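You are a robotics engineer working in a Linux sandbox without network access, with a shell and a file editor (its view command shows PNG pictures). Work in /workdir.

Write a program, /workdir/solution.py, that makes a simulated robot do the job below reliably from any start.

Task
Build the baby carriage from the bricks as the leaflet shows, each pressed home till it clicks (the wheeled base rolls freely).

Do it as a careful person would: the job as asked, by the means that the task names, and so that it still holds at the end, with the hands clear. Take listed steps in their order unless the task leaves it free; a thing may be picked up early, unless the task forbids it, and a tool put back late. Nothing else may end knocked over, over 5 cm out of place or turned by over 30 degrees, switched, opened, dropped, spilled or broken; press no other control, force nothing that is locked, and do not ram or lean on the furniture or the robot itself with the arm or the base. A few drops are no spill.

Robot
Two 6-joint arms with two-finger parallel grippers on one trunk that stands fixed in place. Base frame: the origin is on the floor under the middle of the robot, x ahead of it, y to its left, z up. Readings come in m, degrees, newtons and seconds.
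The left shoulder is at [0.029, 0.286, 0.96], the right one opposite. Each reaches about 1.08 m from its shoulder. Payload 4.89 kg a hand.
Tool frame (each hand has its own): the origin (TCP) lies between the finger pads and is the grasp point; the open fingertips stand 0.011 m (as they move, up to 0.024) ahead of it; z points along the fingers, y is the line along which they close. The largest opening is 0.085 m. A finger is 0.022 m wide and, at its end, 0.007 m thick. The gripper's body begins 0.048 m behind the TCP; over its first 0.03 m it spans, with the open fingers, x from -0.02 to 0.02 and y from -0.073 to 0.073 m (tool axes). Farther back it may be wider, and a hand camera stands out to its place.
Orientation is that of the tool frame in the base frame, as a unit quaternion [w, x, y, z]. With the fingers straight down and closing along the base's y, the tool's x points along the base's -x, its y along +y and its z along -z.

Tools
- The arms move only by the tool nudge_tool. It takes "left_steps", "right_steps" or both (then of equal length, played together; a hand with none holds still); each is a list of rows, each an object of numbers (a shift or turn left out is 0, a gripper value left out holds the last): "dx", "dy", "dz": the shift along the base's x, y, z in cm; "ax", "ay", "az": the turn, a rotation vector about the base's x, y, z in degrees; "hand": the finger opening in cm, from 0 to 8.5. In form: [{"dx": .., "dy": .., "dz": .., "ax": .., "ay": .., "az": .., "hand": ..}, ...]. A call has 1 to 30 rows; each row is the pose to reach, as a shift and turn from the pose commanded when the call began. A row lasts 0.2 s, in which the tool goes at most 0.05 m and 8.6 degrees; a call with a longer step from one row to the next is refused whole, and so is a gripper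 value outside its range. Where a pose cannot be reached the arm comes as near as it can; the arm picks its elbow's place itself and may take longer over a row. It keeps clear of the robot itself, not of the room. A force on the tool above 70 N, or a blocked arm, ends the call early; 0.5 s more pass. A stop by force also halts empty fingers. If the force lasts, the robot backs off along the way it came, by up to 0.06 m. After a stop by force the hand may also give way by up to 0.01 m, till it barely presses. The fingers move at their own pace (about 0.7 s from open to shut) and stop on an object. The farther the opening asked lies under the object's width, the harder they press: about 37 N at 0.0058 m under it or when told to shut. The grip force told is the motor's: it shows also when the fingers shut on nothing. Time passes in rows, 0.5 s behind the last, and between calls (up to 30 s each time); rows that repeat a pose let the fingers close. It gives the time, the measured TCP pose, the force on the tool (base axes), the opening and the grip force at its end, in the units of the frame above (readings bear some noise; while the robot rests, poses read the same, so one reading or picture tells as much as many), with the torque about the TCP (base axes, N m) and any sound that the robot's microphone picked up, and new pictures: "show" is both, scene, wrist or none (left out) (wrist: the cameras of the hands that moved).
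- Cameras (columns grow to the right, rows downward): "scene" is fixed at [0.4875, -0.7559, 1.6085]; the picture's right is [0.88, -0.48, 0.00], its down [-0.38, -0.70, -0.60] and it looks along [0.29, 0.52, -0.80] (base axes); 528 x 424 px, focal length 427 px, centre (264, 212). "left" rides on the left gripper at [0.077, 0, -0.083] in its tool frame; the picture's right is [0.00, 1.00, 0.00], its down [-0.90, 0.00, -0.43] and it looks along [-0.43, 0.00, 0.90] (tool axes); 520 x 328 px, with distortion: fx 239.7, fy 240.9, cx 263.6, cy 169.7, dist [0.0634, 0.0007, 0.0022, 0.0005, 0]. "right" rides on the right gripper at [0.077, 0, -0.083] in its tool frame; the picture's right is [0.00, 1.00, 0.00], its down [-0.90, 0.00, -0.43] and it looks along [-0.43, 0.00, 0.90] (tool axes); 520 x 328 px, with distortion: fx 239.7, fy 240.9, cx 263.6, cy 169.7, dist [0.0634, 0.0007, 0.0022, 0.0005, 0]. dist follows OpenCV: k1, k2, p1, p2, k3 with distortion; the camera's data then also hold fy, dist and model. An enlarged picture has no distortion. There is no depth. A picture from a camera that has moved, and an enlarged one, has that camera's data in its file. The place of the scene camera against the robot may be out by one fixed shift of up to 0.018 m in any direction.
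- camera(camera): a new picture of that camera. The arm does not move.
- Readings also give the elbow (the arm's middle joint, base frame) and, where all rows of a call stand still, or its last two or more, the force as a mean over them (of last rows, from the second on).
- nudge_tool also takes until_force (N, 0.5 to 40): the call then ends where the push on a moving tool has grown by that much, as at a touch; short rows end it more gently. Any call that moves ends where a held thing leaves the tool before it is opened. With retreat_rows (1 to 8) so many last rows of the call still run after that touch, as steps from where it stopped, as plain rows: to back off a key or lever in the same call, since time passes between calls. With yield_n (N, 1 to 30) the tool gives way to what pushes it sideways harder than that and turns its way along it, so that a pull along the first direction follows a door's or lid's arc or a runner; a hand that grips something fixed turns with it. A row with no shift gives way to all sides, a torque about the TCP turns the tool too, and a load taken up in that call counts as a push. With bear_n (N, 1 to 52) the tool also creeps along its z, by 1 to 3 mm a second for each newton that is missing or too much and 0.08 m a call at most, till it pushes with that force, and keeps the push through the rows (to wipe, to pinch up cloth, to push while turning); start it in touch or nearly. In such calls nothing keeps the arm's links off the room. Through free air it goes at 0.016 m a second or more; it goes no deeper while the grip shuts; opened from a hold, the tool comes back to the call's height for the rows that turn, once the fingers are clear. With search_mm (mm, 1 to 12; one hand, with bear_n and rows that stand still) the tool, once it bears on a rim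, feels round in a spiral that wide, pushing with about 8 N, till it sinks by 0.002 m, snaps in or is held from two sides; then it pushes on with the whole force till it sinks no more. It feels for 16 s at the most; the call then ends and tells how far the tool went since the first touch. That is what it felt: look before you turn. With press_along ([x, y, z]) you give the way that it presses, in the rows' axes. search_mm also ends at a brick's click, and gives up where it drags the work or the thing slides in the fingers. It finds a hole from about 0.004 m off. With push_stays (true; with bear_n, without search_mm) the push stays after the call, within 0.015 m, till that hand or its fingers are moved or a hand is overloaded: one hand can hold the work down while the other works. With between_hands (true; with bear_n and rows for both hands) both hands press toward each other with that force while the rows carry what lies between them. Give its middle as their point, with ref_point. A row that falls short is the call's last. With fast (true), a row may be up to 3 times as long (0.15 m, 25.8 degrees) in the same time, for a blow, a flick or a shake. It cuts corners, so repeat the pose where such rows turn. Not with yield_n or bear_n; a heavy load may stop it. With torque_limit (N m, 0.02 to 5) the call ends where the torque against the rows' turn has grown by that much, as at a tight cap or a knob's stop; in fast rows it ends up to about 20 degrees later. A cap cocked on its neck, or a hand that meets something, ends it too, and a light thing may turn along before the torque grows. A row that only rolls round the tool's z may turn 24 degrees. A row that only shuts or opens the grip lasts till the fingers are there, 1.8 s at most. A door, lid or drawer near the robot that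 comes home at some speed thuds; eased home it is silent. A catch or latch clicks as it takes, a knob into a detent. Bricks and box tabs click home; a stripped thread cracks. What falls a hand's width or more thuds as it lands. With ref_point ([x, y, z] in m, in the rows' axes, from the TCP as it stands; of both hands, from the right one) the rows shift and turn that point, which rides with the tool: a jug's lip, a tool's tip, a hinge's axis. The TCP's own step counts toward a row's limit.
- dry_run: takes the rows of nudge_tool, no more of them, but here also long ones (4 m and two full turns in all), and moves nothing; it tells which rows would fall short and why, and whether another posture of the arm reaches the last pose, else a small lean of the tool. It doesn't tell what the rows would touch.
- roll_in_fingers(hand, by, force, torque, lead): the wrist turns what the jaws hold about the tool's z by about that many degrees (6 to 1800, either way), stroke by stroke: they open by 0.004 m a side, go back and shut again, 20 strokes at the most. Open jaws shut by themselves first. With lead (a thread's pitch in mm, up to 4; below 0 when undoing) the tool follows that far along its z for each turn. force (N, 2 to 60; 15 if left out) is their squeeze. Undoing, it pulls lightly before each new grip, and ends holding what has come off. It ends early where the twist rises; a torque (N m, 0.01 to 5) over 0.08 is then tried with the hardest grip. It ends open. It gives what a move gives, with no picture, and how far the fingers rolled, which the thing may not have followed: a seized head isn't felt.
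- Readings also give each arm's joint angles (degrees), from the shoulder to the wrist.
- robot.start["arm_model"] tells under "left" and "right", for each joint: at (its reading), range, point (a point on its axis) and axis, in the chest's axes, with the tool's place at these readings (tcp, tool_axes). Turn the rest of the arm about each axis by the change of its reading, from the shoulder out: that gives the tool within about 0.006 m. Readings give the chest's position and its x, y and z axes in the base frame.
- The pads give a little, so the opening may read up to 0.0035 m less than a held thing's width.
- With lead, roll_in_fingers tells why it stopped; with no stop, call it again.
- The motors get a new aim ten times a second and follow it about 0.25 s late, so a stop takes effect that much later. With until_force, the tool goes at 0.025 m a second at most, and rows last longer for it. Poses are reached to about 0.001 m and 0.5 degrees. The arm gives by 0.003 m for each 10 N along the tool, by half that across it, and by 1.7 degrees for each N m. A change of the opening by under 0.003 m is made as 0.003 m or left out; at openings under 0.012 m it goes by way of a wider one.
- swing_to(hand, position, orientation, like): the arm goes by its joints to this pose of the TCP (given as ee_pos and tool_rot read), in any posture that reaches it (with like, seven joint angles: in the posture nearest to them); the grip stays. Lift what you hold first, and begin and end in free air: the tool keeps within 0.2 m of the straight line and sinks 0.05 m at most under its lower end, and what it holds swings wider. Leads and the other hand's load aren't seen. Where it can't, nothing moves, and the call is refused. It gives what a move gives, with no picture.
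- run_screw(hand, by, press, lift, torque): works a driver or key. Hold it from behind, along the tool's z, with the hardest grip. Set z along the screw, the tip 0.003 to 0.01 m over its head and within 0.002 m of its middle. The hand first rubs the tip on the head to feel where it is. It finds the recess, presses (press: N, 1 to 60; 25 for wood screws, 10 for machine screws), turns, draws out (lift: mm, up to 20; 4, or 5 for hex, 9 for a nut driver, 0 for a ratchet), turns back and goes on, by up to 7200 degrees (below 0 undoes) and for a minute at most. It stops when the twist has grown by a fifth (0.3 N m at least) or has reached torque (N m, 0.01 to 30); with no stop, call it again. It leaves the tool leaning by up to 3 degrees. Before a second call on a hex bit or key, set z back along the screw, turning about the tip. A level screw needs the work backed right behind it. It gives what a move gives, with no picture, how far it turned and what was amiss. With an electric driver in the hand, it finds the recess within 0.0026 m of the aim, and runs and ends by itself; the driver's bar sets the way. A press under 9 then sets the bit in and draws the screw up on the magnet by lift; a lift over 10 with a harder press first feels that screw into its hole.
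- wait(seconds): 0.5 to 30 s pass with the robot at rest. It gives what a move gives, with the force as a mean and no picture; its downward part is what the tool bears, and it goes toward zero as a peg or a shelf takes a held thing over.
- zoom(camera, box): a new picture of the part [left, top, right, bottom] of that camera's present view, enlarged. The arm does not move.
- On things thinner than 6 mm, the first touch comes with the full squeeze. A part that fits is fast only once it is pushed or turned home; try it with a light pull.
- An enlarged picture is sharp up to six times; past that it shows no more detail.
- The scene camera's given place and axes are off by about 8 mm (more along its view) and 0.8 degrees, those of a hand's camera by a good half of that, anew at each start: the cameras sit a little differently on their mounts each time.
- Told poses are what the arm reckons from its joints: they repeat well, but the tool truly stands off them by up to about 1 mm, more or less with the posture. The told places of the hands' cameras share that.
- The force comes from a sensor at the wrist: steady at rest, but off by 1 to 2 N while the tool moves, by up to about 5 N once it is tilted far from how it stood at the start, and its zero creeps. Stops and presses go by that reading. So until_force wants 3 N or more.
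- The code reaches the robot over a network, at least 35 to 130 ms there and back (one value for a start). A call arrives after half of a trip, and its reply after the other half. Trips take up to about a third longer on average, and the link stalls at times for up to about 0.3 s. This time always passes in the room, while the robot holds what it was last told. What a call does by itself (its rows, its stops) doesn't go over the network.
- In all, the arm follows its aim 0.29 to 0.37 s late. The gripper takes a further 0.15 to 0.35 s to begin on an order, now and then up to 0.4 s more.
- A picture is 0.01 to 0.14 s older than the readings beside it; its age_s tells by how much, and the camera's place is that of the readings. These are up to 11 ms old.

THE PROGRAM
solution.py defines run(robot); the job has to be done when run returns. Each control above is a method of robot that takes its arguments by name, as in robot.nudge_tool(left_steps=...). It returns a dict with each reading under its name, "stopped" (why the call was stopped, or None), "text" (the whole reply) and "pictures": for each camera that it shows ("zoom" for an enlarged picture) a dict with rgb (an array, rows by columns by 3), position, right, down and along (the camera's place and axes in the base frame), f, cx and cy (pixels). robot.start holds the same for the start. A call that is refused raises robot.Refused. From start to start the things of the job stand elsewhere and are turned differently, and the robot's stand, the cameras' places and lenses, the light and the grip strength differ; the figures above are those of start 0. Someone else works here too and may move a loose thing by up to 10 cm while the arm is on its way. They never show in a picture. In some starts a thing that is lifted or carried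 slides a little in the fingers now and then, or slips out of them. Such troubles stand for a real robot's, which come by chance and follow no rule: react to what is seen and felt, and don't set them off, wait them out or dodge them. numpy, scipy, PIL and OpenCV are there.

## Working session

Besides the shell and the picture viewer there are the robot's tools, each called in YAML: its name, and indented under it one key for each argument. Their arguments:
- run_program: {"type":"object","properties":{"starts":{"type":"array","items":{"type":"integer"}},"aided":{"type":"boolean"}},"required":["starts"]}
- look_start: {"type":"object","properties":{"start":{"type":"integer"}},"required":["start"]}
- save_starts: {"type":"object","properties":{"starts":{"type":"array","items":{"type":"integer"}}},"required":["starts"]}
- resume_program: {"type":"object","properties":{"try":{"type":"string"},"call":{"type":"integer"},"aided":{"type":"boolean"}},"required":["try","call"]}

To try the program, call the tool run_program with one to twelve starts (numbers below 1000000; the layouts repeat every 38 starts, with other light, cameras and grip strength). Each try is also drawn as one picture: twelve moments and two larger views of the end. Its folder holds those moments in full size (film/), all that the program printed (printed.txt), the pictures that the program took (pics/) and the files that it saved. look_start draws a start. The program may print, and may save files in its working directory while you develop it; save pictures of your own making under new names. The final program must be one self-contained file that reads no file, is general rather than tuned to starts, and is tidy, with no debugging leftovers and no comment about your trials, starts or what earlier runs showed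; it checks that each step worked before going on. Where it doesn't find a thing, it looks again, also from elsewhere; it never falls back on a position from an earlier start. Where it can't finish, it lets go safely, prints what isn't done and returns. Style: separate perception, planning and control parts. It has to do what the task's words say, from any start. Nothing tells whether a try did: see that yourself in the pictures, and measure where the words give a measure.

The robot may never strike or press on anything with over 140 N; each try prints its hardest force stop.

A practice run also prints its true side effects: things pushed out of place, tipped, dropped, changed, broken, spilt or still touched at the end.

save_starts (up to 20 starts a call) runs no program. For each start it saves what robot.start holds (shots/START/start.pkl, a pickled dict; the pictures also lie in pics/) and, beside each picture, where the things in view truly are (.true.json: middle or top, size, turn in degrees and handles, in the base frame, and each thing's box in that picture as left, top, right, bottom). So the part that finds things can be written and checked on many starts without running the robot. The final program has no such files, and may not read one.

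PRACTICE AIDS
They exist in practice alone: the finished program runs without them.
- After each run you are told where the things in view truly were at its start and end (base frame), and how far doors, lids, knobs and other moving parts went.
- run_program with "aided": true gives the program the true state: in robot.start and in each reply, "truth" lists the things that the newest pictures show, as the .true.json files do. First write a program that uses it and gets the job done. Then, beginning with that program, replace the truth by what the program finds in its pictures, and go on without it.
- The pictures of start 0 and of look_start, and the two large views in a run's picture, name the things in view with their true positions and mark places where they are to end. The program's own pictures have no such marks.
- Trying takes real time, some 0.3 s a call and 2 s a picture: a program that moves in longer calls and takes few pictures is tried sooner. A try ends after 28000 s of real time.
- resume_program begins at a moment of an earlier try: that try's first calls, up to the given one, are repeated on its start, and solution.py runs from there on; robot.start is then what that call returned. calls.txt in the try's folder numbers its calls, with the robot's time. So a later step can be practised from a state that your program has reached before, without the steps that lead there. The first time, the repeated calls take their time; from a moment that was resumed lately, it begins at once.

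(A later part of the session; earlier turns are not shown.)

View /workdir/dev/sheet0.png

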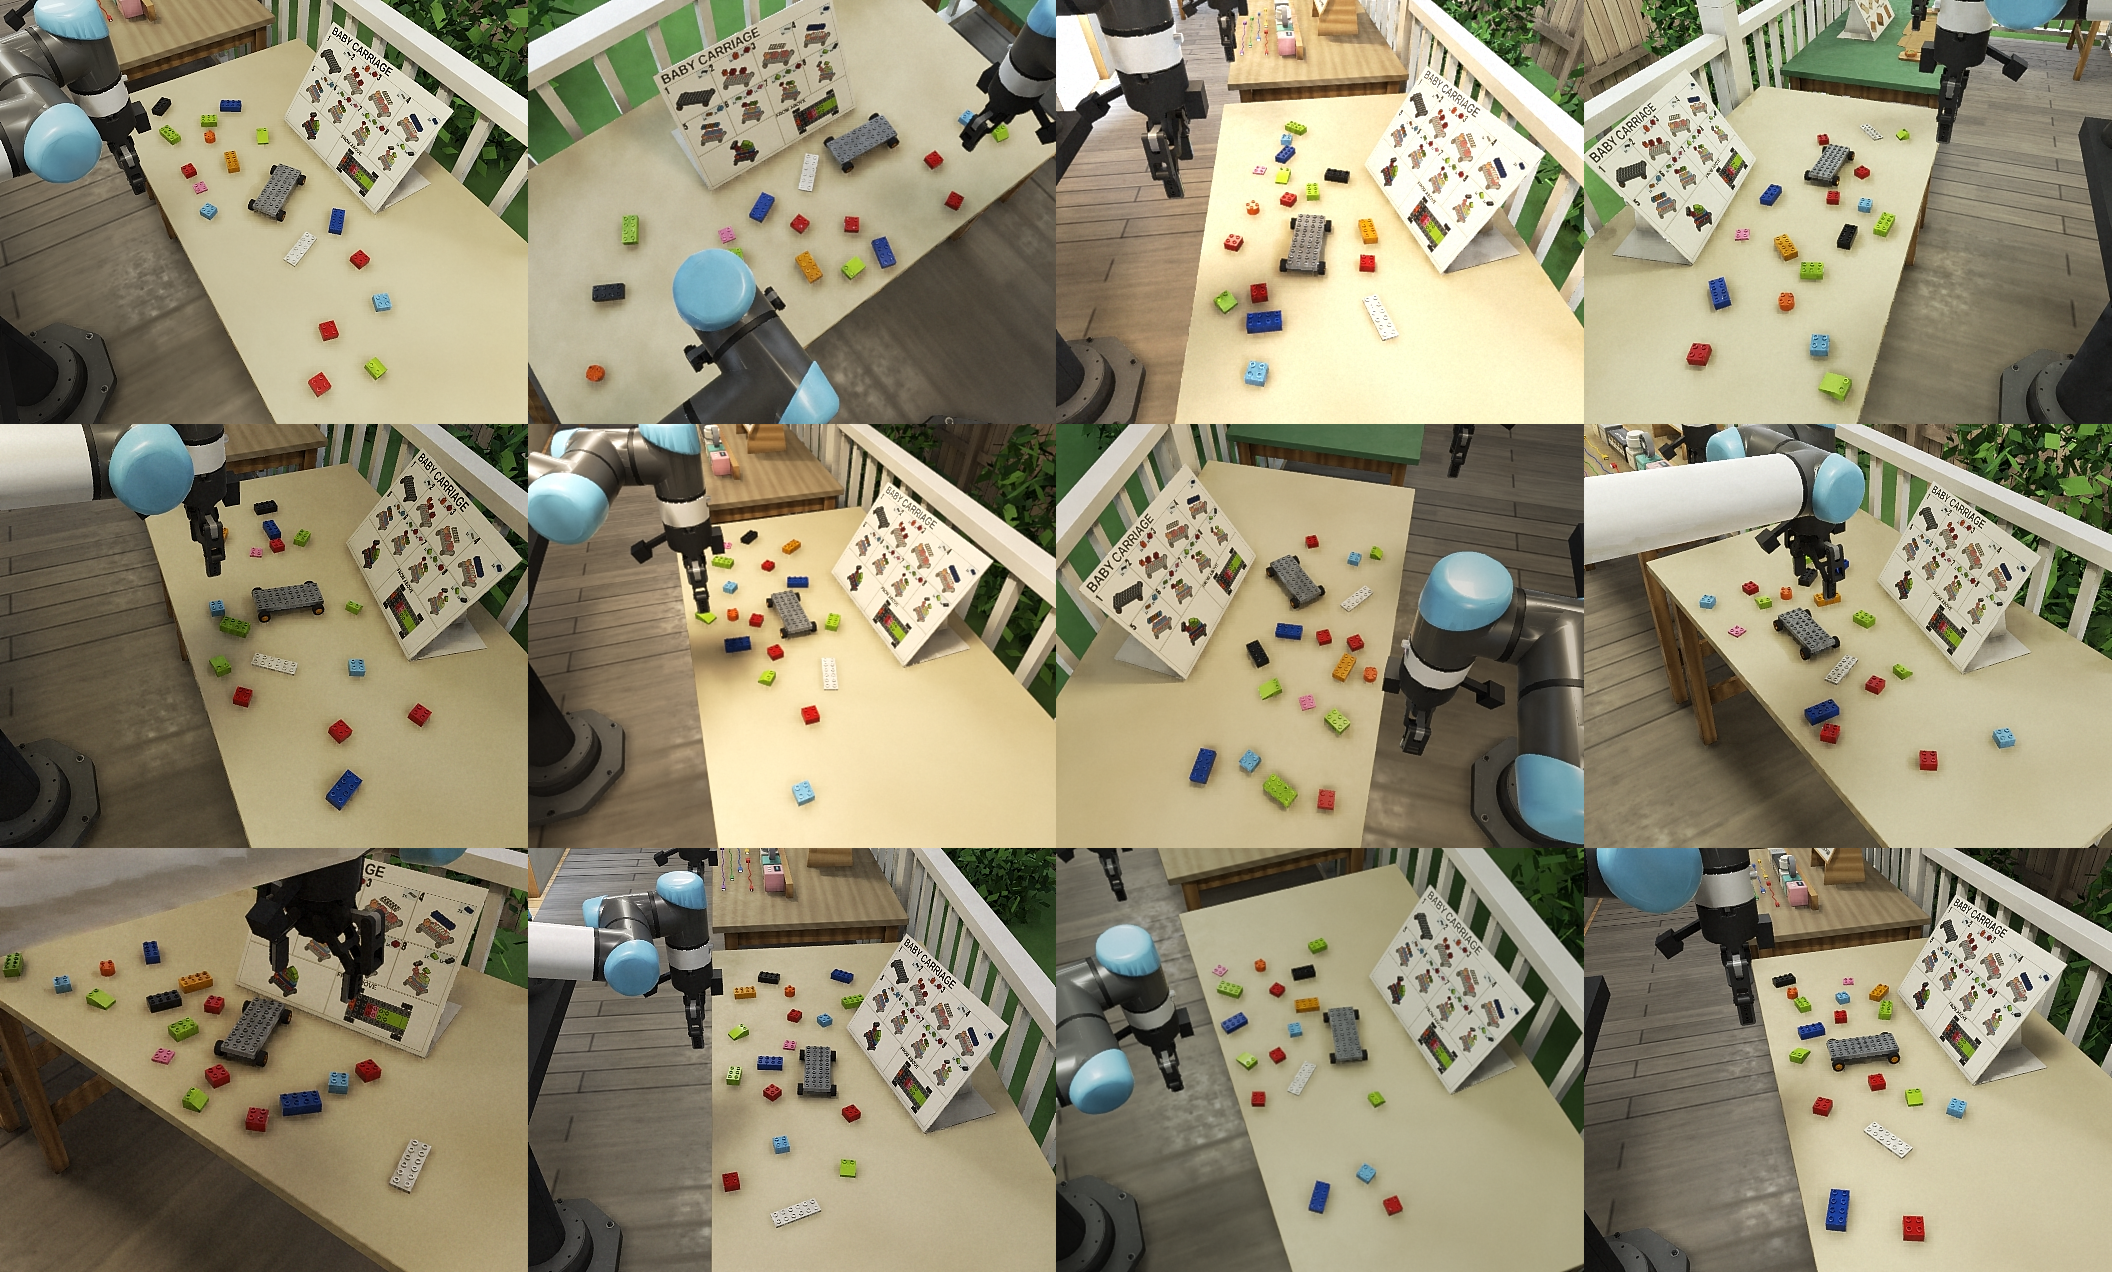

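```bash
cd /workdir; cat > solution.py <<'E'
import numpy as np, pickle
from scipy.spatial.transform import Rotation as Rot
from PIL import Image
def q2R(q): return Rot.from_quat([q[1],q[2],q[3],q[0]])
def run(robot):
    s=robot.start
    cur={h:(np.array(s[h+'_ee_pos']),q2R(s[h+'_tool_rot'])) for h in ('left','right')}
    def go(h,p,R,**k):
        p0,R0=cur[h]
        d=np.array(p)-p0; rv=(R*R0.inv()).as_rotvec(degrees=True)
        n=int(max(1,np.ceil(max(np.linalg.norm(d)/0.04,np.linalg.norm(rv)/8))))
        rows=[dict(zip(('dx','dy','dz','ax','ay','az'),map(float,np.r_[d*100,rv]*(i+1)/n))) for i in range(n)]
        r=robot.nudge_tool(**{h+'_steps':rows},**k)
        cur[h]=(np.array(p),R)
        print(r['text'])
        return r
    D=q2R([0,0,1,0])
    z=robot.zoom(camera='scene',box=[120,0,340,200])
    print(z.keys(), {k:(v if k!='rgb' else v.shape) for k,v in z['pictures']['zoom'].items()}, z['text'])
    r=go('left',[0.88,0.08,1.03],Rot.from_euler('y',-30,degrees=True)*D,show='both')
    print({k:(v if k!='rgb' else v.shape) for k,v in r['pictures']['left'].items()})
    z=robot.zoom(camera='left',box=[130,0,390,164])
    print({k:(v if k!='rgb' else v.shape) for k,v in z['pictures']['zoom'].items()})
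    r=go('left',[0.92,0.0,0.92],Rot.from_euler('y',-30,degrees=True)*D,show='both')
    z=robot.zoom(camera='left',box=[130,0,390,164])
    z=robot.zoom(camera='left',box=[0,0,520,328])
E
```

```text
(no output)
```

run_program:
  starts: [1]
  aided: true

```text
start 1: the program ran to its end; ended at 4 s after 6 calls; force stops 0; side effects: none; picture: runs/004_start1/film.png
truly, at the start (base frame, m): grey wheeled base middle [0.878, -0.209, 0.758], turned -96.0 degrees; red two-by-two brick middle [0.634, -0.283, 0.752], turned -68.0 degrees; red two-by-two brick middle [0.74, -0.318, 0.752], turned -2.0 degrees; orange round brick middle [0.791, 0.557, 0.752], turned -45.0 degrees; white two-by-six building plate middle [0.894, -0.063, 0.745], turned 132.0 degrees; blue two-by-four brick middle [0.885, 0.079, 0.752], turned -64.0 degrees; blue two-by-four brick middle [0.637, -0.072, 0.752], turned 162.0 degrees; light blue two-by-two brick middle [0.838, 0.268, 0.752], turned -41.0 degrees; yellow two-by-four brick middle [0.709, 0.08, 0.752], turned -6.0 degrees; light blue two-by-two brick middle [0.774, -0.463, 0.752], turned 9.0 degrees; pink two-by-two building plate middle [0.881, 0.179, 0.745], turned 167.0 degrees; red two-by-two brick middle [0.801, 0.034, 0.752], turned 105.0 degrees; light green two-by-four brick middle [1.017, 0.346, 0.752], turned 149.0 degrees; red two-by-two brick middle [0.73, -0.058, 0.752], turned 140.0 degrees; light green two-by-three brick middle [0.818, 0.197, 0.752], turned -28.0 degrees; light green two-by-two sloped brick middle [0.696, -0.498, 0.752], turned 169.0 degrees
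truly, at the end (base frame, m): grey wheeled base middle [0.878, -0.209, 0.758], turned -96.0 degrees; red two-by-two brick middle [0.634, -0.283, 0.752], turned -68.0 degrees; red two-by-two brick middle [0.74, -0.318, 0.752], turned -2.0 degrees; orange round brick middle [0.791, 0.557, 0.752], turned -45.0 degrees; white two-by-six building plate middle [0.894, -0.063, 0.745], turned 132.0 degrees; blue two-by-four brick middle [0.885, 0.079, 0.752], turned -64.0 degrees; blue two-by-four brick middle [0.637, -0.072, 0.752], turned 162.0 degrees; light blue two-by-two brick middle [0.838, 0.268, 0.752], turned -41.0 degrees; yellow two-by-four brick middle [0.709, 0.08, 0.752], turned -6.0 degrees; light blue two-by-two brick middle [0.774, -0.463, 0.752], turned 9.0 degrees; pink two-by-two building plate middle [0.881, 0.179, 0.745], turned 167.0 degrees; red two-by-two brick middle [0.801, 0.034, 0.752], turned 105.0 degrees; light green two-by-four brick middle [1.017, 0.346, 0.752], turned 149.0 degrees; red two-by-two brick middle [0.73, -0.058, 0.752], turned 140.0 degrees; light green two-by-three brick middle [0.818, 0.197, 0.752], turned -28.0 degrees; light green two-by-two sloped brick middle [0.696, -0.498, 0.752], turned 169.0 degrees
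']) {'position': array([0.4616, 0.3002, 1.8453]), 'right': array([-0.6012, -0.7991,  0.    ]), 'down': array([-0.7373,  0.5546, -0.3858]), 'along': array([ 0.3083, -0.2319, -0.9226]), 'f': 1099.1, 'cx': 336.1, 'cy': 449.4, 'age_s': 0.037, 'rgb': (424, 528, 3)} 2.12 times; it has an f, cx and cy of its own
t: 2.5
left_ee_pos: [0.8796, 0.0791, 1.0298]
left_tool_rot: [0.256, 0.0, 0.967, -0.001]
left_contact_force: [0.2, -0.7, -1.1]
left_torque: [0.05, -0.16, 0.03]
left_gripper_width: 0.0851
left_finger_force: 0.0
left_joint angles: [16.0, 43.8, 0.0, 57.2, 129.7, 97.8, 14.1]
left_elbow: [0.341, 0.3319, 1.267]
right_ee_pos: [0.6494, -0.2515, 1.065]
right_tool_rot: [0.0, 0.001, 1.0, 0.0]
right_contact_force: [0.2, -0.3, 0.4]
right_torque: [0.03, 0.02, 0.02]
right_gripper_width: 0.0851
right_finger_force: 0.0
right_joint angles: [3.4, 15.2, 0.0, 84.0, 99.2, 90.0, 3.4]
right_elbow: [0.1709, -0.407, 1.3698]
left joints allow a turn about the tool's z of: [190.0, -160.0]
chest position: [-0.0002, -0.0001, 0.9598]
chest axes: [[1.0, -0.0001, 0.0], [0.0001, 1.0, 0.0002], [0.0, -0.0002, 1.0]]
{'position': array([0.7707, 0.0791, 1.0638]), 'right': array([-0.0017,  1.    , -0.0018]), 'down': array([0.5702, 0.0024, 0.8215]), 'along': array([ 8.215e-01,  3.000e-04, -5.702e-01]), 'f': 239.7, 'cx': 263.6, 'cy': 169.7, 'fy': 240.9, 'dist': array([0.0634, 0.0007, 0.0022, 0.0005, 0.    ]), 'model': 'radial', 'age_s': 0.049, 'rgb': (328, 520, 3)}
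{'position': array([0.7708, 0.079 , 1.0637]), 'right': array([-0.0016,  1.    , -0.002 ]), 'down': array([0.5697, 0.0026, 0.8218]), 'along': array([ 8.219e-01,  1.000e-04, -5.697e-01]), 'f': 488.0, 'cx': 267.1, 'cy': 336.9, 'age_s': 0.032, 'rgb': (327, 520, 3)}
t: 4.1
left_ee_pos: [0.9197, -0.0003, 0.9203]
left_tool_rot: [0.257, -0.001, 0.966, 0.0]
left_contact_force: [0.4, -0.7, -0.8]
left_torque: [0.06, -0.1, 0.05]
left_gripper_width: 0.0851
left_finger_force: 0.0
left_joint angles: [20.5, 60.4, 0.0, 42.5, 131.1, 100.0, 18.1]
left_elbow: [0.404, 0.2839, 1.1699]
right_ee_pos: [0.6493, -0.2513, 1.0651]
right_tool_rot: [0.0, 0.0, 1.0, 0.0]
right_contact_force: [0.4, 0.2, -0.1]
right_torque: [-0.05, 0.04, -0.02]
right_gripper_width: 0.0851
right_finger_force: 0.1
right_joint angles: [3.4, 15.2, 0.0, 84.0, 99.2, 90.0, 3.4]
right_elbow: [0.1709, -0.407, 1.3698]
left joints allow a turn about the tool's z of: [190.0, -150.0]
chest position: [-0.0002, -0.0, 0.9598]
chest axes: [[1.0, -0.0001, 0.0], [0.0001, 1.0, 0.0001], [0.0, -0.0001, 1.0]]
```

```bash
cd /workdir; ls -R runs/004_start1; cat runs/004_start1/calls.txt; python3 -c "
from PIL import Image; import glob
fs=sorted(glob.glob('runs/004_start1/pics/*.png'))[3:]
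print(fs)
W=Image.new('RGB',(528*3,424*3))
for j,f in enumerate(fs): W.paste(Image.open(f),(528*(j%3),424*(j//3)))
W.save('dev/v.png')"
```

```text
runs/004_start1:
calls.txt
film
film.png
pics
printed.txt
solution.py

runs/004_start1/film:
00_0s.png
01_0s.png
02_3s.png
03_3s.png
04_3s.png
05_3s.png
06_4s.png
07_4s.png
08_4s.png
09_4s.png
10_4s.png
11_4s.png

runs/004_start1/pics:
000_left.json
000_left.png
000_right.json
000_right.png
000_scene.json
000_scene.png
001_zoom.json
001_zoom.png
002_left.json
002_left.png
002_scene.json
002_scene.png
003_zoom.json
003_zoom.png
004_left.json
004_left.png
004_scene.json
004_scene.png
005_zoom.json
005_zoom.png
006_zoom.json
006_zoom.png
1 0.0 s zoom
2 2.5 s nudge_tool
3 2.6 s zoom
4 4.1 s nudge_tool
5 4.2 s zoom
6 4.2 s zoom
['runs/004_start1/pics/001_zoom.png', 'runs/004_start1/pics/002_left.png', 'runs/004_start1/pics/002_scene.png', 'runs/004_start1/pics/003_zoom.png', 'runs/004_start1/pics/004_left.png', 'runs/004_start1/pics/004_scene.png', 'runs/004_start1/pics/005_zoom.png', 'runs/004_start1/pics/006_zoom.png']
```

View /workdir/dev/v.png

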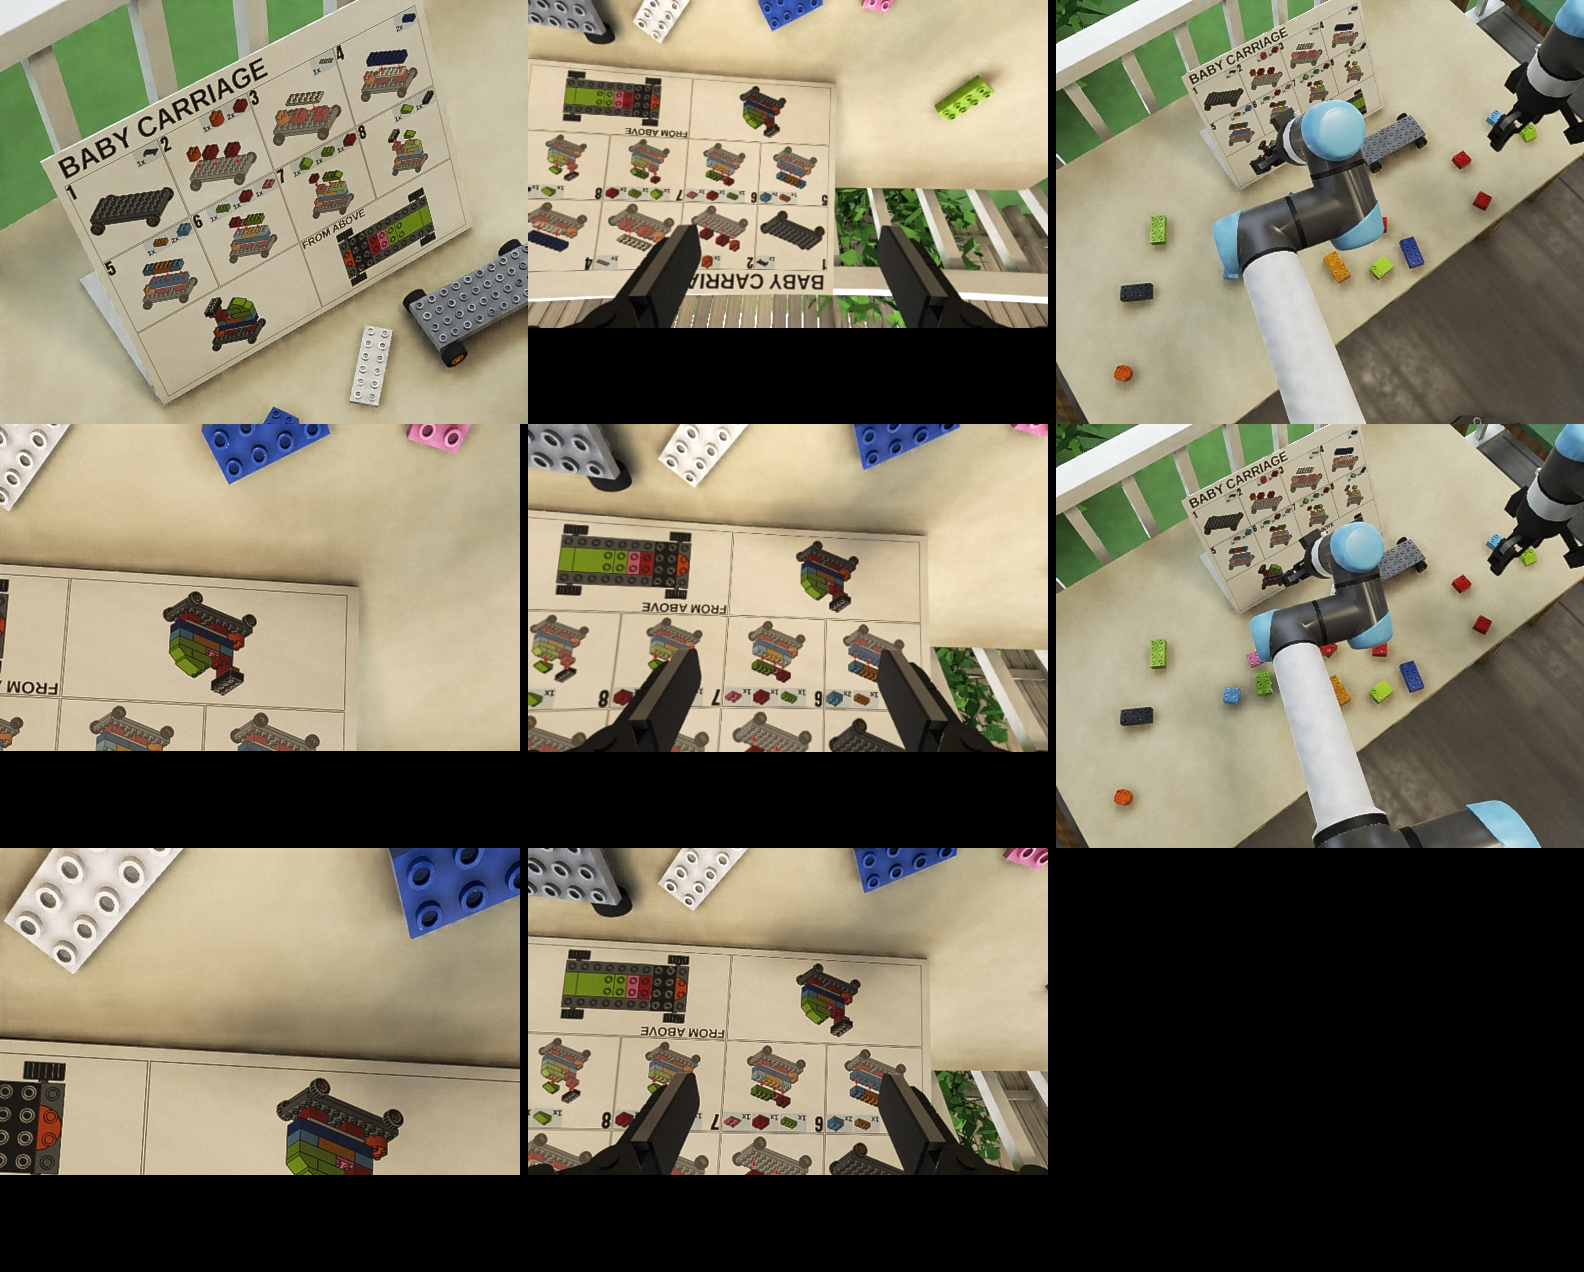

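```bash
cd /workdir; cat > solution.py <<'E'
import numpy as np, pickle
from scipy.spatial.transform import Rotation as Rot
from PIL import Image
def q2R(q): return Rot.from_quat([q[1],q[2],q[3],q[0]])
def run(robot):
    s=robot.start
    cur={h:(np.array(s[h+'_ee_pos']),q2R(s[h+'_tool_rot'])) for h in ('left','right')}
    def go(h,p,R,**k):
        p0,R0=cur[h]
        d=np.array(p)-p0; rv=(R*R0.inv()).as_rotvec(degrees=True)
        n=int(max(1,np.ceil(max(np.linalg.norm(d)/0.04,np.linalg.norm(rv)/8))))
        rows=[dict(zip(('dx','dy','dz','ax','ay','az'),map(float,np.r_[d*100,rv]*(i+1)/n))) for i in range(n)]
        r=robot.nudge_tool(**{h+'_steps':rows},**k)
        cur[h]=(np.array(p),R)
        return r
    D=q2R([0,0,1,0])
    go('right',[0.6,-0.45,1.06],D)
    r=go('left',[0.93,-0.05,1.03],Rot.from_euler('y',-50,degrees=True)*D,show='both')
    for j in range(4):
      for i in range(5):
        x=80+i*70; y=10+j*50
        robot.zoom(camera='left',box=[x,y,x+104,y+66])
E
```

```text
(no output)
```

run_program:
  starts: [1]

```text
start 1: the program ran to its end; ended at 6 s after 22 calls; force stops 0; side effects: none; picture: runs/005_start1/film.png
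truly, at the start (base frame, m): grey wheeled base middle [0.878, -0.209, 0.758], turned -96.0 degrees; red two-by-two brick middle [0.634, -0.283, 0.752], turned -68.0 degrees; red two-by-two brick middle [0.74, -0.318, 0.752], turned -2.0 degrees; orange round brick middle [0.791, 0.557, 0.752], turned -45.0 degrees; white two-by-six building plate middle [0.894, -0.063, 0.745], turned 132.0 degrees; blue two-by-four brick middle [0.885, 0.079, 0.752], turned -64.0 degrees; blue two-by-four brick middle [0.637, -0.072, 0.752], turned 162.0 degrees; light blue two-by-two brick middle [0.838, 0.268, 0.752], turned -41.0 degrees; yellow two-by-four brick middle [0.709, 0.08, 0.752], turned -6.0 degrees; light blue two-by-two brick middle [0.774, -0.463, 0.752], turned 9.0 degrees; pink two-by-two building plate middle [0.881, 0.179, 0.745], turned 167.0 degrees; red two-by-two brick middle [0.801, 0.034, 0.752], turned 105.0 degrees; light green two-by-four brick middle [1.017, 0.346, 0.752], turned 149.0 degrees; red two-by-two brick middle [0.73, -0.058, 0.752], turned 140.0 degrees; light green two-by-three brick middle [0.818, 0.197, 0.752], turned -28.0 degrees; light green two-by-two sloped brick middle [0.696, -0.498, 0.752], turned 169.0 degrees
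truly, at the end (base frame, m): grey wheeled base middle [0.878, -0.209, 0.758], turned -96.0 degrees; red two-by-two brick middle [0.634, -0.283, 0.752], turned -68.0 degrees; red two-by-two brick middle [0.74, -0.318, 0.752], turned -2.0 degrees; orange round brick middle [0.791, 0.557, 0.752], turned -45.0 degrees; white two-by-six building plate middle [0.894, -0.063, 0.745], turned 132.0 degrees; blue two-by-four brick middle [0.885, 0.079, 0.752], turned -64.0 degrees; blue two-by-four brick middle [0.637, -0.072, 0.752], turned 162.0 degrees; light blue two-by-two brick middle [0.838, 0.268, 0.752], turned -41.0 degrees; light blue two-by-two brick middle [0.774, -0.463, 0.752], turned 9.0 degrees; pink two-by-two building plate middle [0.881, 0.179, 0.745], turned 167.0 degrees; red two-by-two brick middle [0.801, 0.034, 0.752], turned 105.0 degrees; light green two-by-four brick middle [1.017, 0.346, 0.752], turned 149.0 degrees; red two-by-two brick middle [0.73, -0.058, 0.752], turned 140.0 degrees; light green two-by-three brick middle [0.818, 0.197, 0.752], turned -28.0 degrees; light green two-by-two sloped brick middle [0.696, -0.498, 0.752], turned 169.0 degrees; black two-by-four brick middle [0.921, 0.454, 0.752], turned 59.0 degrees
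```

```bash
cd /workdir; cat > dev/mosaic.py <<'E'
import json,glob,numpy as np,cv2
fs=sorted(glob.glob('runs/005_start1/pics/*zoom.png'))
c0=json.load(open('runs/005_start1/pics/002_left.json'))
R0=np.array([c0['right'],c0['down'],c0['along']])
F=1250; W,H=2100,1200
K0=np.array([[F,0,(263.6-75)*F/240],[0,F,(169.7-5)*F/240],[0,0,1]])
out=np.zeros((H,W,3),np.uint8)
for f in fs:
    c=json.load(open(f[:-3]+'json')); im=cv2.imread(f)
    R=np.array([c['right'],c['down'],c['along']])
    K=np.array([[c['f'],0,c['cx']],[0,c['f'],c['cy']],[0,0,1]])
    Hm=K0@R0@R.T@np.linalg.inv(K)
    w=cv2.warpPerspective(im,Hm,(W,H),flags=cv2.INTER_CUBIC)
    m=np.zeros(im.shape[:2],np.uint8); m[3:-3,3:-3]=255
    m=cv2.warpPerspective(m,Hm,(W,H))>250
    out[m]=w[m]
cv2.imwrite('dev/leaf.png',out[::-1,::-1])
E
python3 dev/mosaic.py
```

```text
(no output)
```

View /workdir/dev/leaf.png

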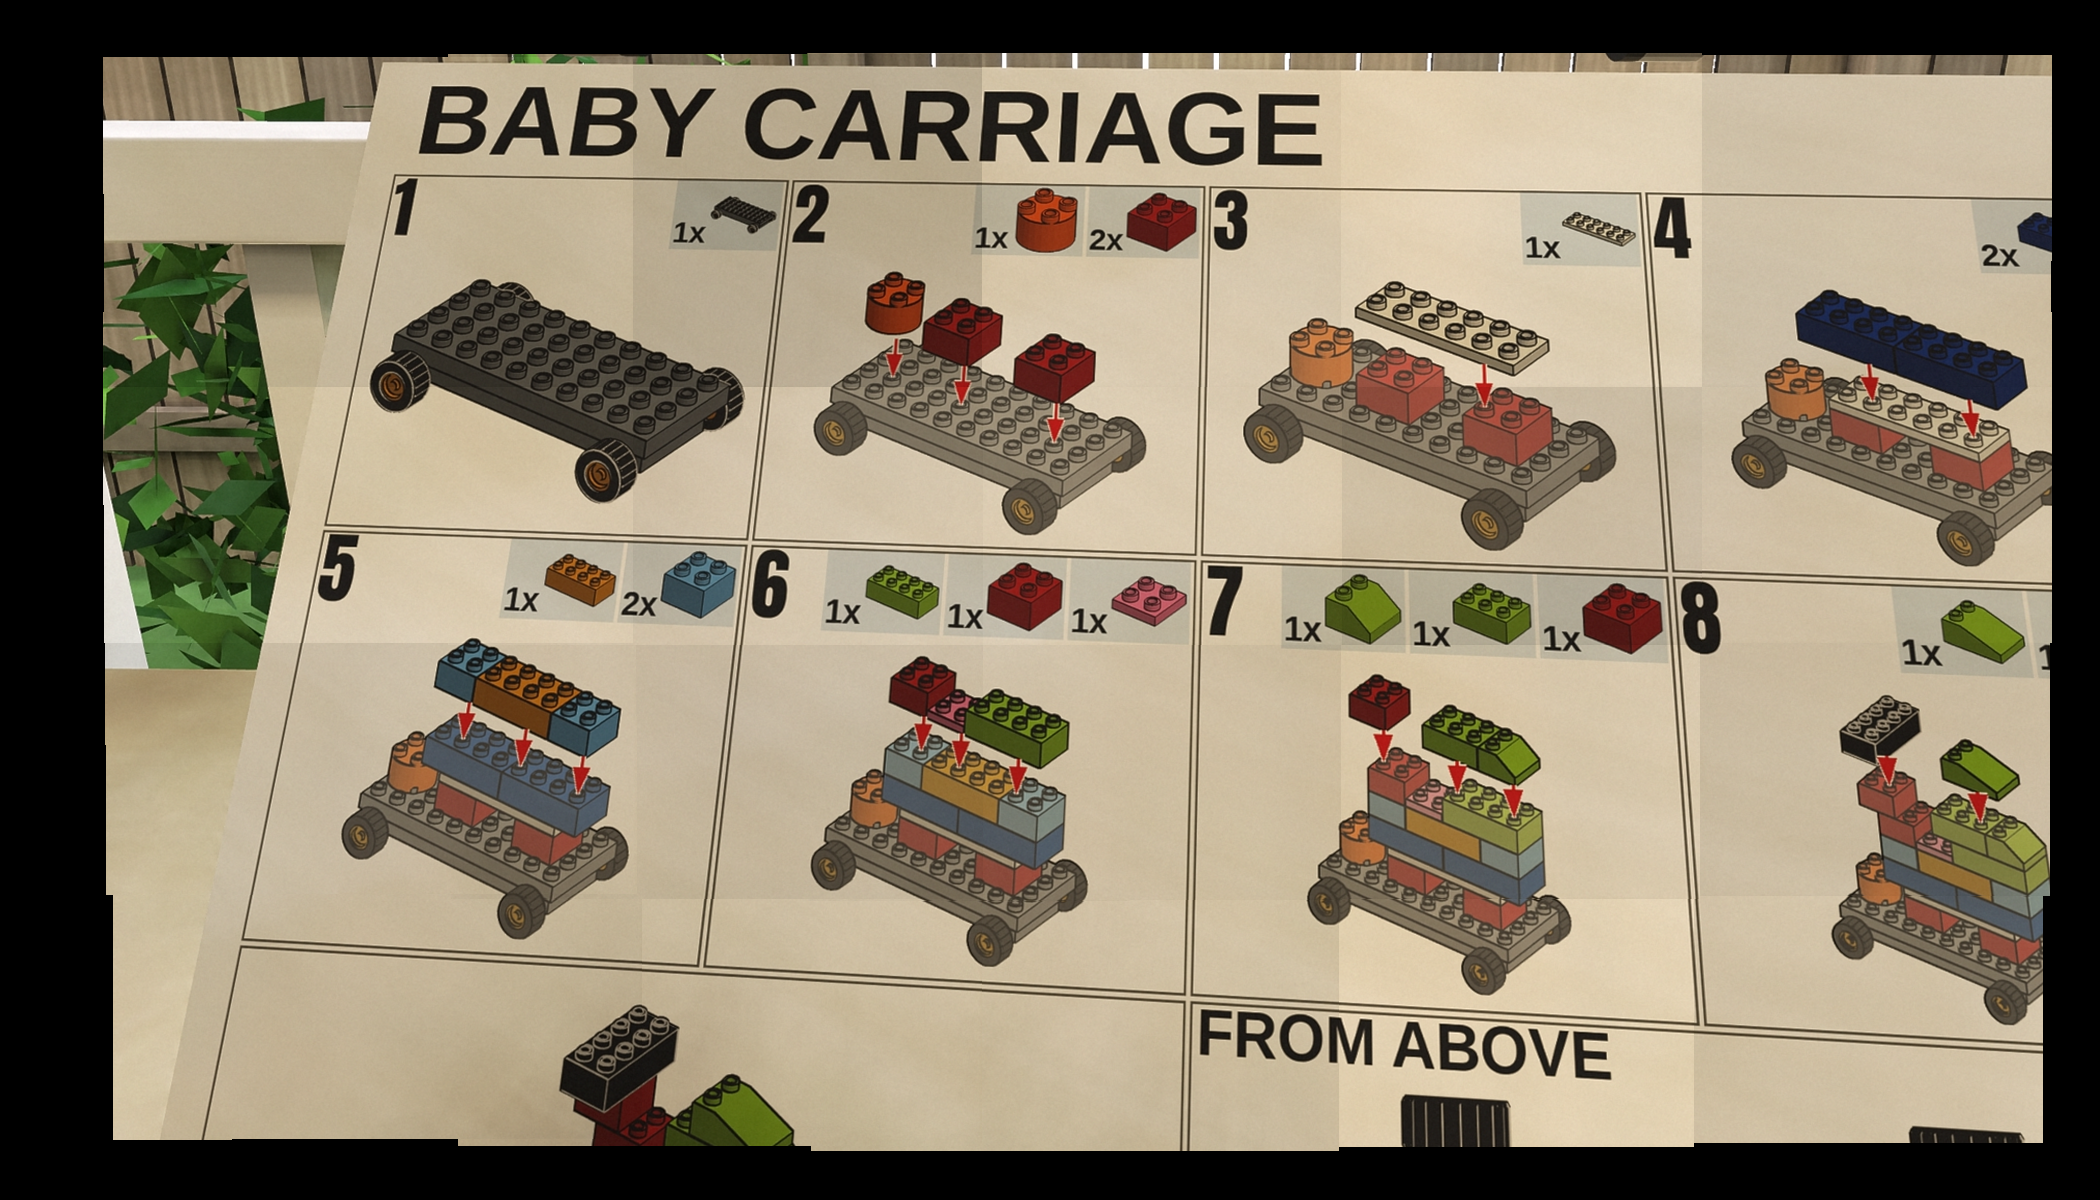

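```bash
cd /workdir; python3 - <<'E'
s=open('solution.py').read()
i=s.index("    r=go('left',[0.93")
s=s[:i]+"""    r=go('left',[0.93,-0.09,0.96],Rot.from_euler('y',-35,degrees=True)*D,show='both')
    for j in range(4):
      for i in range(5):
        x=60+i*85; y=10+j*52
        robot.zoom(camera='left',box=[x,y,x+104,y+66])
"""
open('solution.py','w').write(s)
E
```

```text
(no output)
```

run_program:
  starts: [1]

```text
start 1: the program ran to its end; ended at 6 s after 22 calls; force stops 0; side effects: none; picture: runs/006_start1/film.png
truly, at the start (base frame, m): grey wheeled base middle [0.878, -0.209, 0.758], turned -96.0 degrees; red two-by-two brick middle [0.634, -0.283, 0.752], turned -68.0 degrees; red two-by-two brick middle [0.74, -0.318, 0.752], turned -2.0 degrees; orange round brick middle [0.791, 0.557, 0.752], turned -45.0 degrees; white two-by-six building plate middle [0.894, -0.063, 0.745], turned 132.0 degrees; blue two-by-four brick middle [0.885, 0.079, 0.752], turned -64.0 degrees; blue two-by-four brick middle [0.637, -0.072, 0.752], turned 162.0 degrees; light blue two-by-two brick middle [0.838, 0.268, 0.752], turned -41.0 degrees; yellow two-by-four brick middle [0.709, 0.08, 0.752], turned -6.0 degrees; light blue two-by-two brick middle [0.774, -0.463, 0.752], turned 9.0 degrees; pink two-by-two building plate middle [0.881, 0.179, 0.745], turned 167.0 degrees; red two-by-two brick middle [0.801, 0.034, 0.752], turned 105.0 degrees; light green two-by-four brick middle [1.017, 0.346, 0.752], turned 149.0 degrees; red two-by-two brick middle [0.73, -0.058, 0.752], turned 140.0 degrees; light green two-by-three brick middle [0.818, 0.197, 0.752], turned -28.0 degrees; light green two-by-two sloped brick middle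 [0.696, -0.498, 0.752], turned 169.0 degrees
truly, at the end (base frame, m): grey wheeled base middle [0.878, -0.209, 0.758], turned -96.0 degrees; red two-by-two brick middle [0.634, -0.283, 0.752], turned -68.0 degrees; red two-by-two brick middle [0.74, -0.318, 0.752], turned -2.0 degrees; orange round brick middle [0.791, 0.557, 0.752], turned -45.0 degrees; white two-by-six building plate middle [0.894, -0.063, 0.745], turned 132.0 degrees; blue two-by-four brick middle [0.885, 0.079, 0.752], turned -64.0 degrees; blue two-by-four brick middle [0.637, -0.072, 0.752], turned 162.0 degrees; light blue two-by-two brick middle [0.838, 0.268, 0.752], turned -41.0 degrees; light blue two-by-two brick middle [0.774, -0.463, 0.752], turned 9.0 degrees; pink two-by-two building plate middle [0.881, 0.179, 0.745], turned 167.0 degrees; red two-by-two brick middle [0.801, 0.034, 0.752], turned 105.0 degrees; light green two-by-four brick middle [1.017, 0.346, 0.752], turned 149.0 degrees; red two-by-two brick middle [0.73, -0.058, 0.752], turned 140.0 degrees; light green two-by-three brick middle [0.818, 0.197, 0.752], turned -28.0 degrees; light green two-by-two sloped brick middle [0.696, -0.498, 0.752], turned 169.0 degrees; black two-by-four brick middle [0.921, 0.454, 0.752], turned 59.0 degrees
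```

```bash
cd /workdir; sed -i 's/005_start1/006_start1/g; s/W,H=2100,1200/W,H=2400,1200/; s/263.6-75/263.6-55/' dev/mosaic.py; python3 dev/mosaic.py
```

```text
(no output)
```

View /workdir/dev/leaf.png

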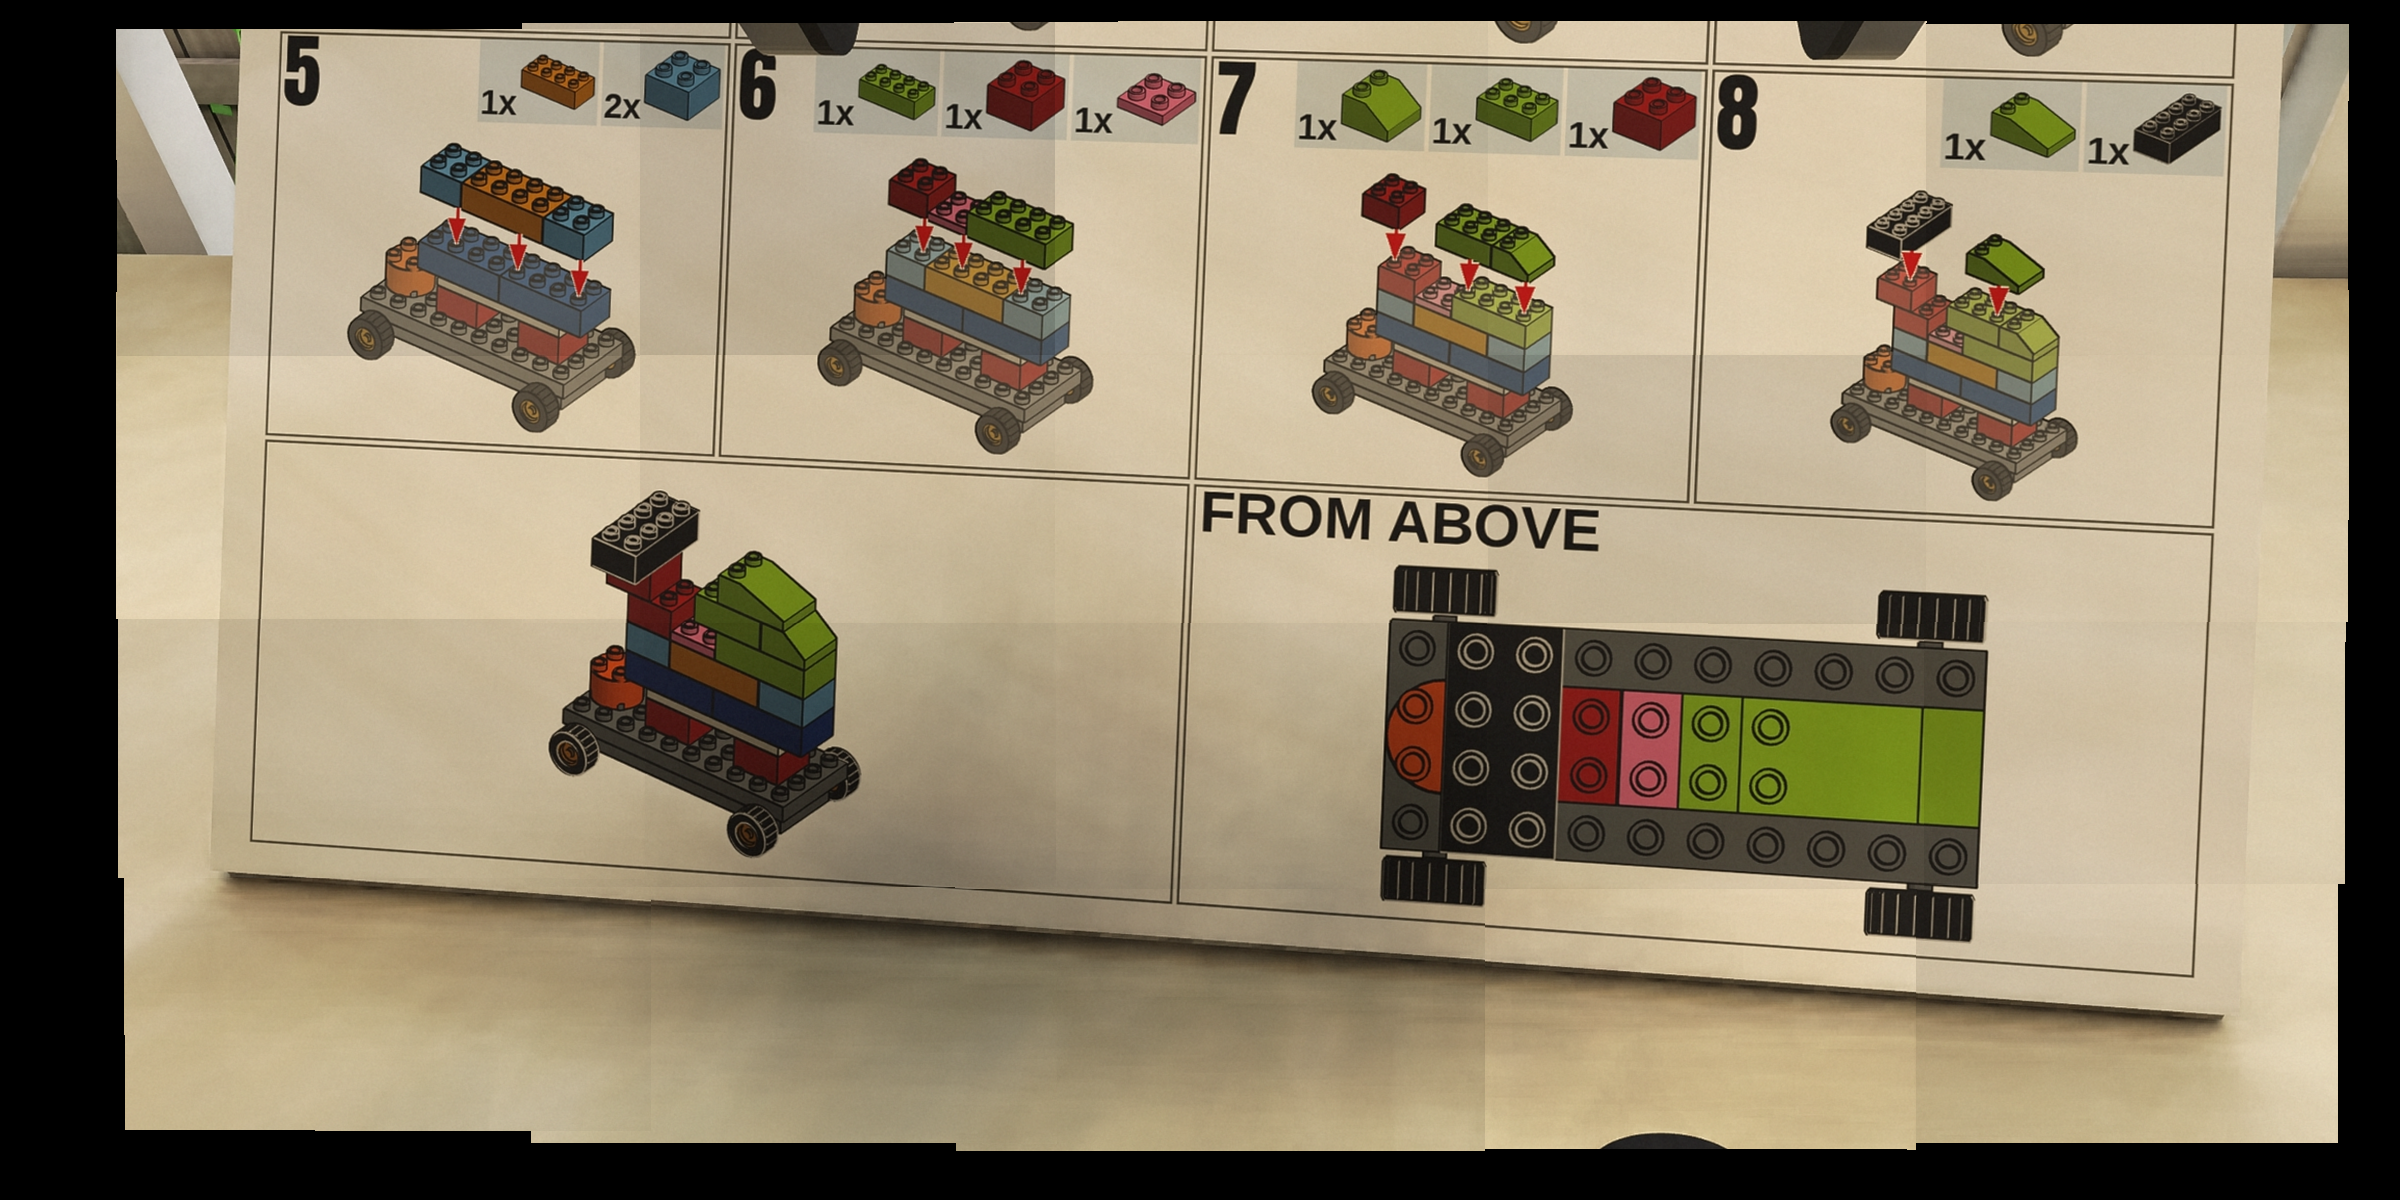

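```bash
cd /workdir; cat > dev/top.py <<'E'
import pickle, json, numpy as np, cv2
S=320
xs=np.arange(1.35,0.5,-1/S); ys=np.arange(0.8,-0.8,-1/S)
Y,X=np.meshgrid(ys,xs)
P=np.stack([X,Y,np.full_like(X,0.745)],-1)
def px(x,y): return (int((0.8-y)*S),int((1.35-x)*S))
ims=[]
for i in range(38):
    p=pickle.load(open(f'shots/{i}/start.pkl','rb'))['pictures']['scene']
    d=P-p['position']; z=d@p['along']
    u=p['cx']+p['f']*(d@p['right'])/z; v=p['cy']+p['f']*(d@p['down'])/z
    im=cv2.remap(p['rgb'][...,::-1].copy(),u.astype('f'),v.astype('f'),cv2.INTER_LINEAR)
    for s in (1,-1): cv2.circle(im,px(0.06,0.42*s),int(0.91*S),(255,0,255),1)
    cv2.putText(im,str(i),(5,20),0,0.7,(0,0,255),2)
    ims.append(im)
ims+=[ims[0]*0]*2
for k in range(2):
    cv2.imwrite(f'dev/top{k}.png',np.vstack([np.hstack(ims[k*20+r*4:k*20+r*4+4]) for r in range(5)]))
far=[]
for i in range(38):
    th={}
    for c in ('scene','left','right'):
        for t in json.load(open(f'shots/{i}/pics/000_{c}.true.json'))['things']:
            th[(t['name'],tuple(t['centre']))]=t
    C=np.array([k[1] for k in th])[:,:2]
    r=np.hypot(C[:,0]-.06,abs(C[:,1])-.42)
    D=np.linalg.norm(C[:,None]-C,axis=2)+np.eye(len(C))
    print(i,(r>0.905).sum(),r.max().round(3),D.min().round(3),end=' | ')
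E
python3 dev/top.py
```

```text
0 0 0.885 0.063 | 1 2 0.96 0.066 | 2 2 0.965 0.066 | 3 2 0.974 0.084 | 4 3 0.977 0.06 | 5 2 0.94 0.069 | 6 2 0.911 0.062 | 7 2 0.962 0.061 | 8 2 0.91 0.062 | 9 2 0.938 0.086 | 10 3 0.971 0.083 | 11 0 0.898 0.07 | 12 1 0.936 0.068 | 13 0 0.892 0.064 | 14 1 0.93 0.07 | 15 3 0.99 0.066 | 16 1 0.919 0.055 | 17 4 0.95 0.074 | 18 2 0.918 0.075 | 19 2 0.928 0.087 | 20 0 0.902 0.064 | 21 1 0.935 0.074 | 22 1 0.95 0.061 | 23 4 0.983 0.066 | 24 2 0.959 0.066 | 25 0 0.897 0.057 | 26 2 0.926 0.074 | 27 3 0.939 0.079 | 28 5 0.988 0.068 | 29 3 0.926 0.098 | 30 3 0.947 0.07 | 31 3 0.952 0.062 | 32 0 0.88 0.069 | 33 3 0.937 0.069 | 34 2 0.932 0.073 | 35 2 1.019 0.073 | 36 1 0.99 0.085 | 37 1 0.965 0.069 | 
```

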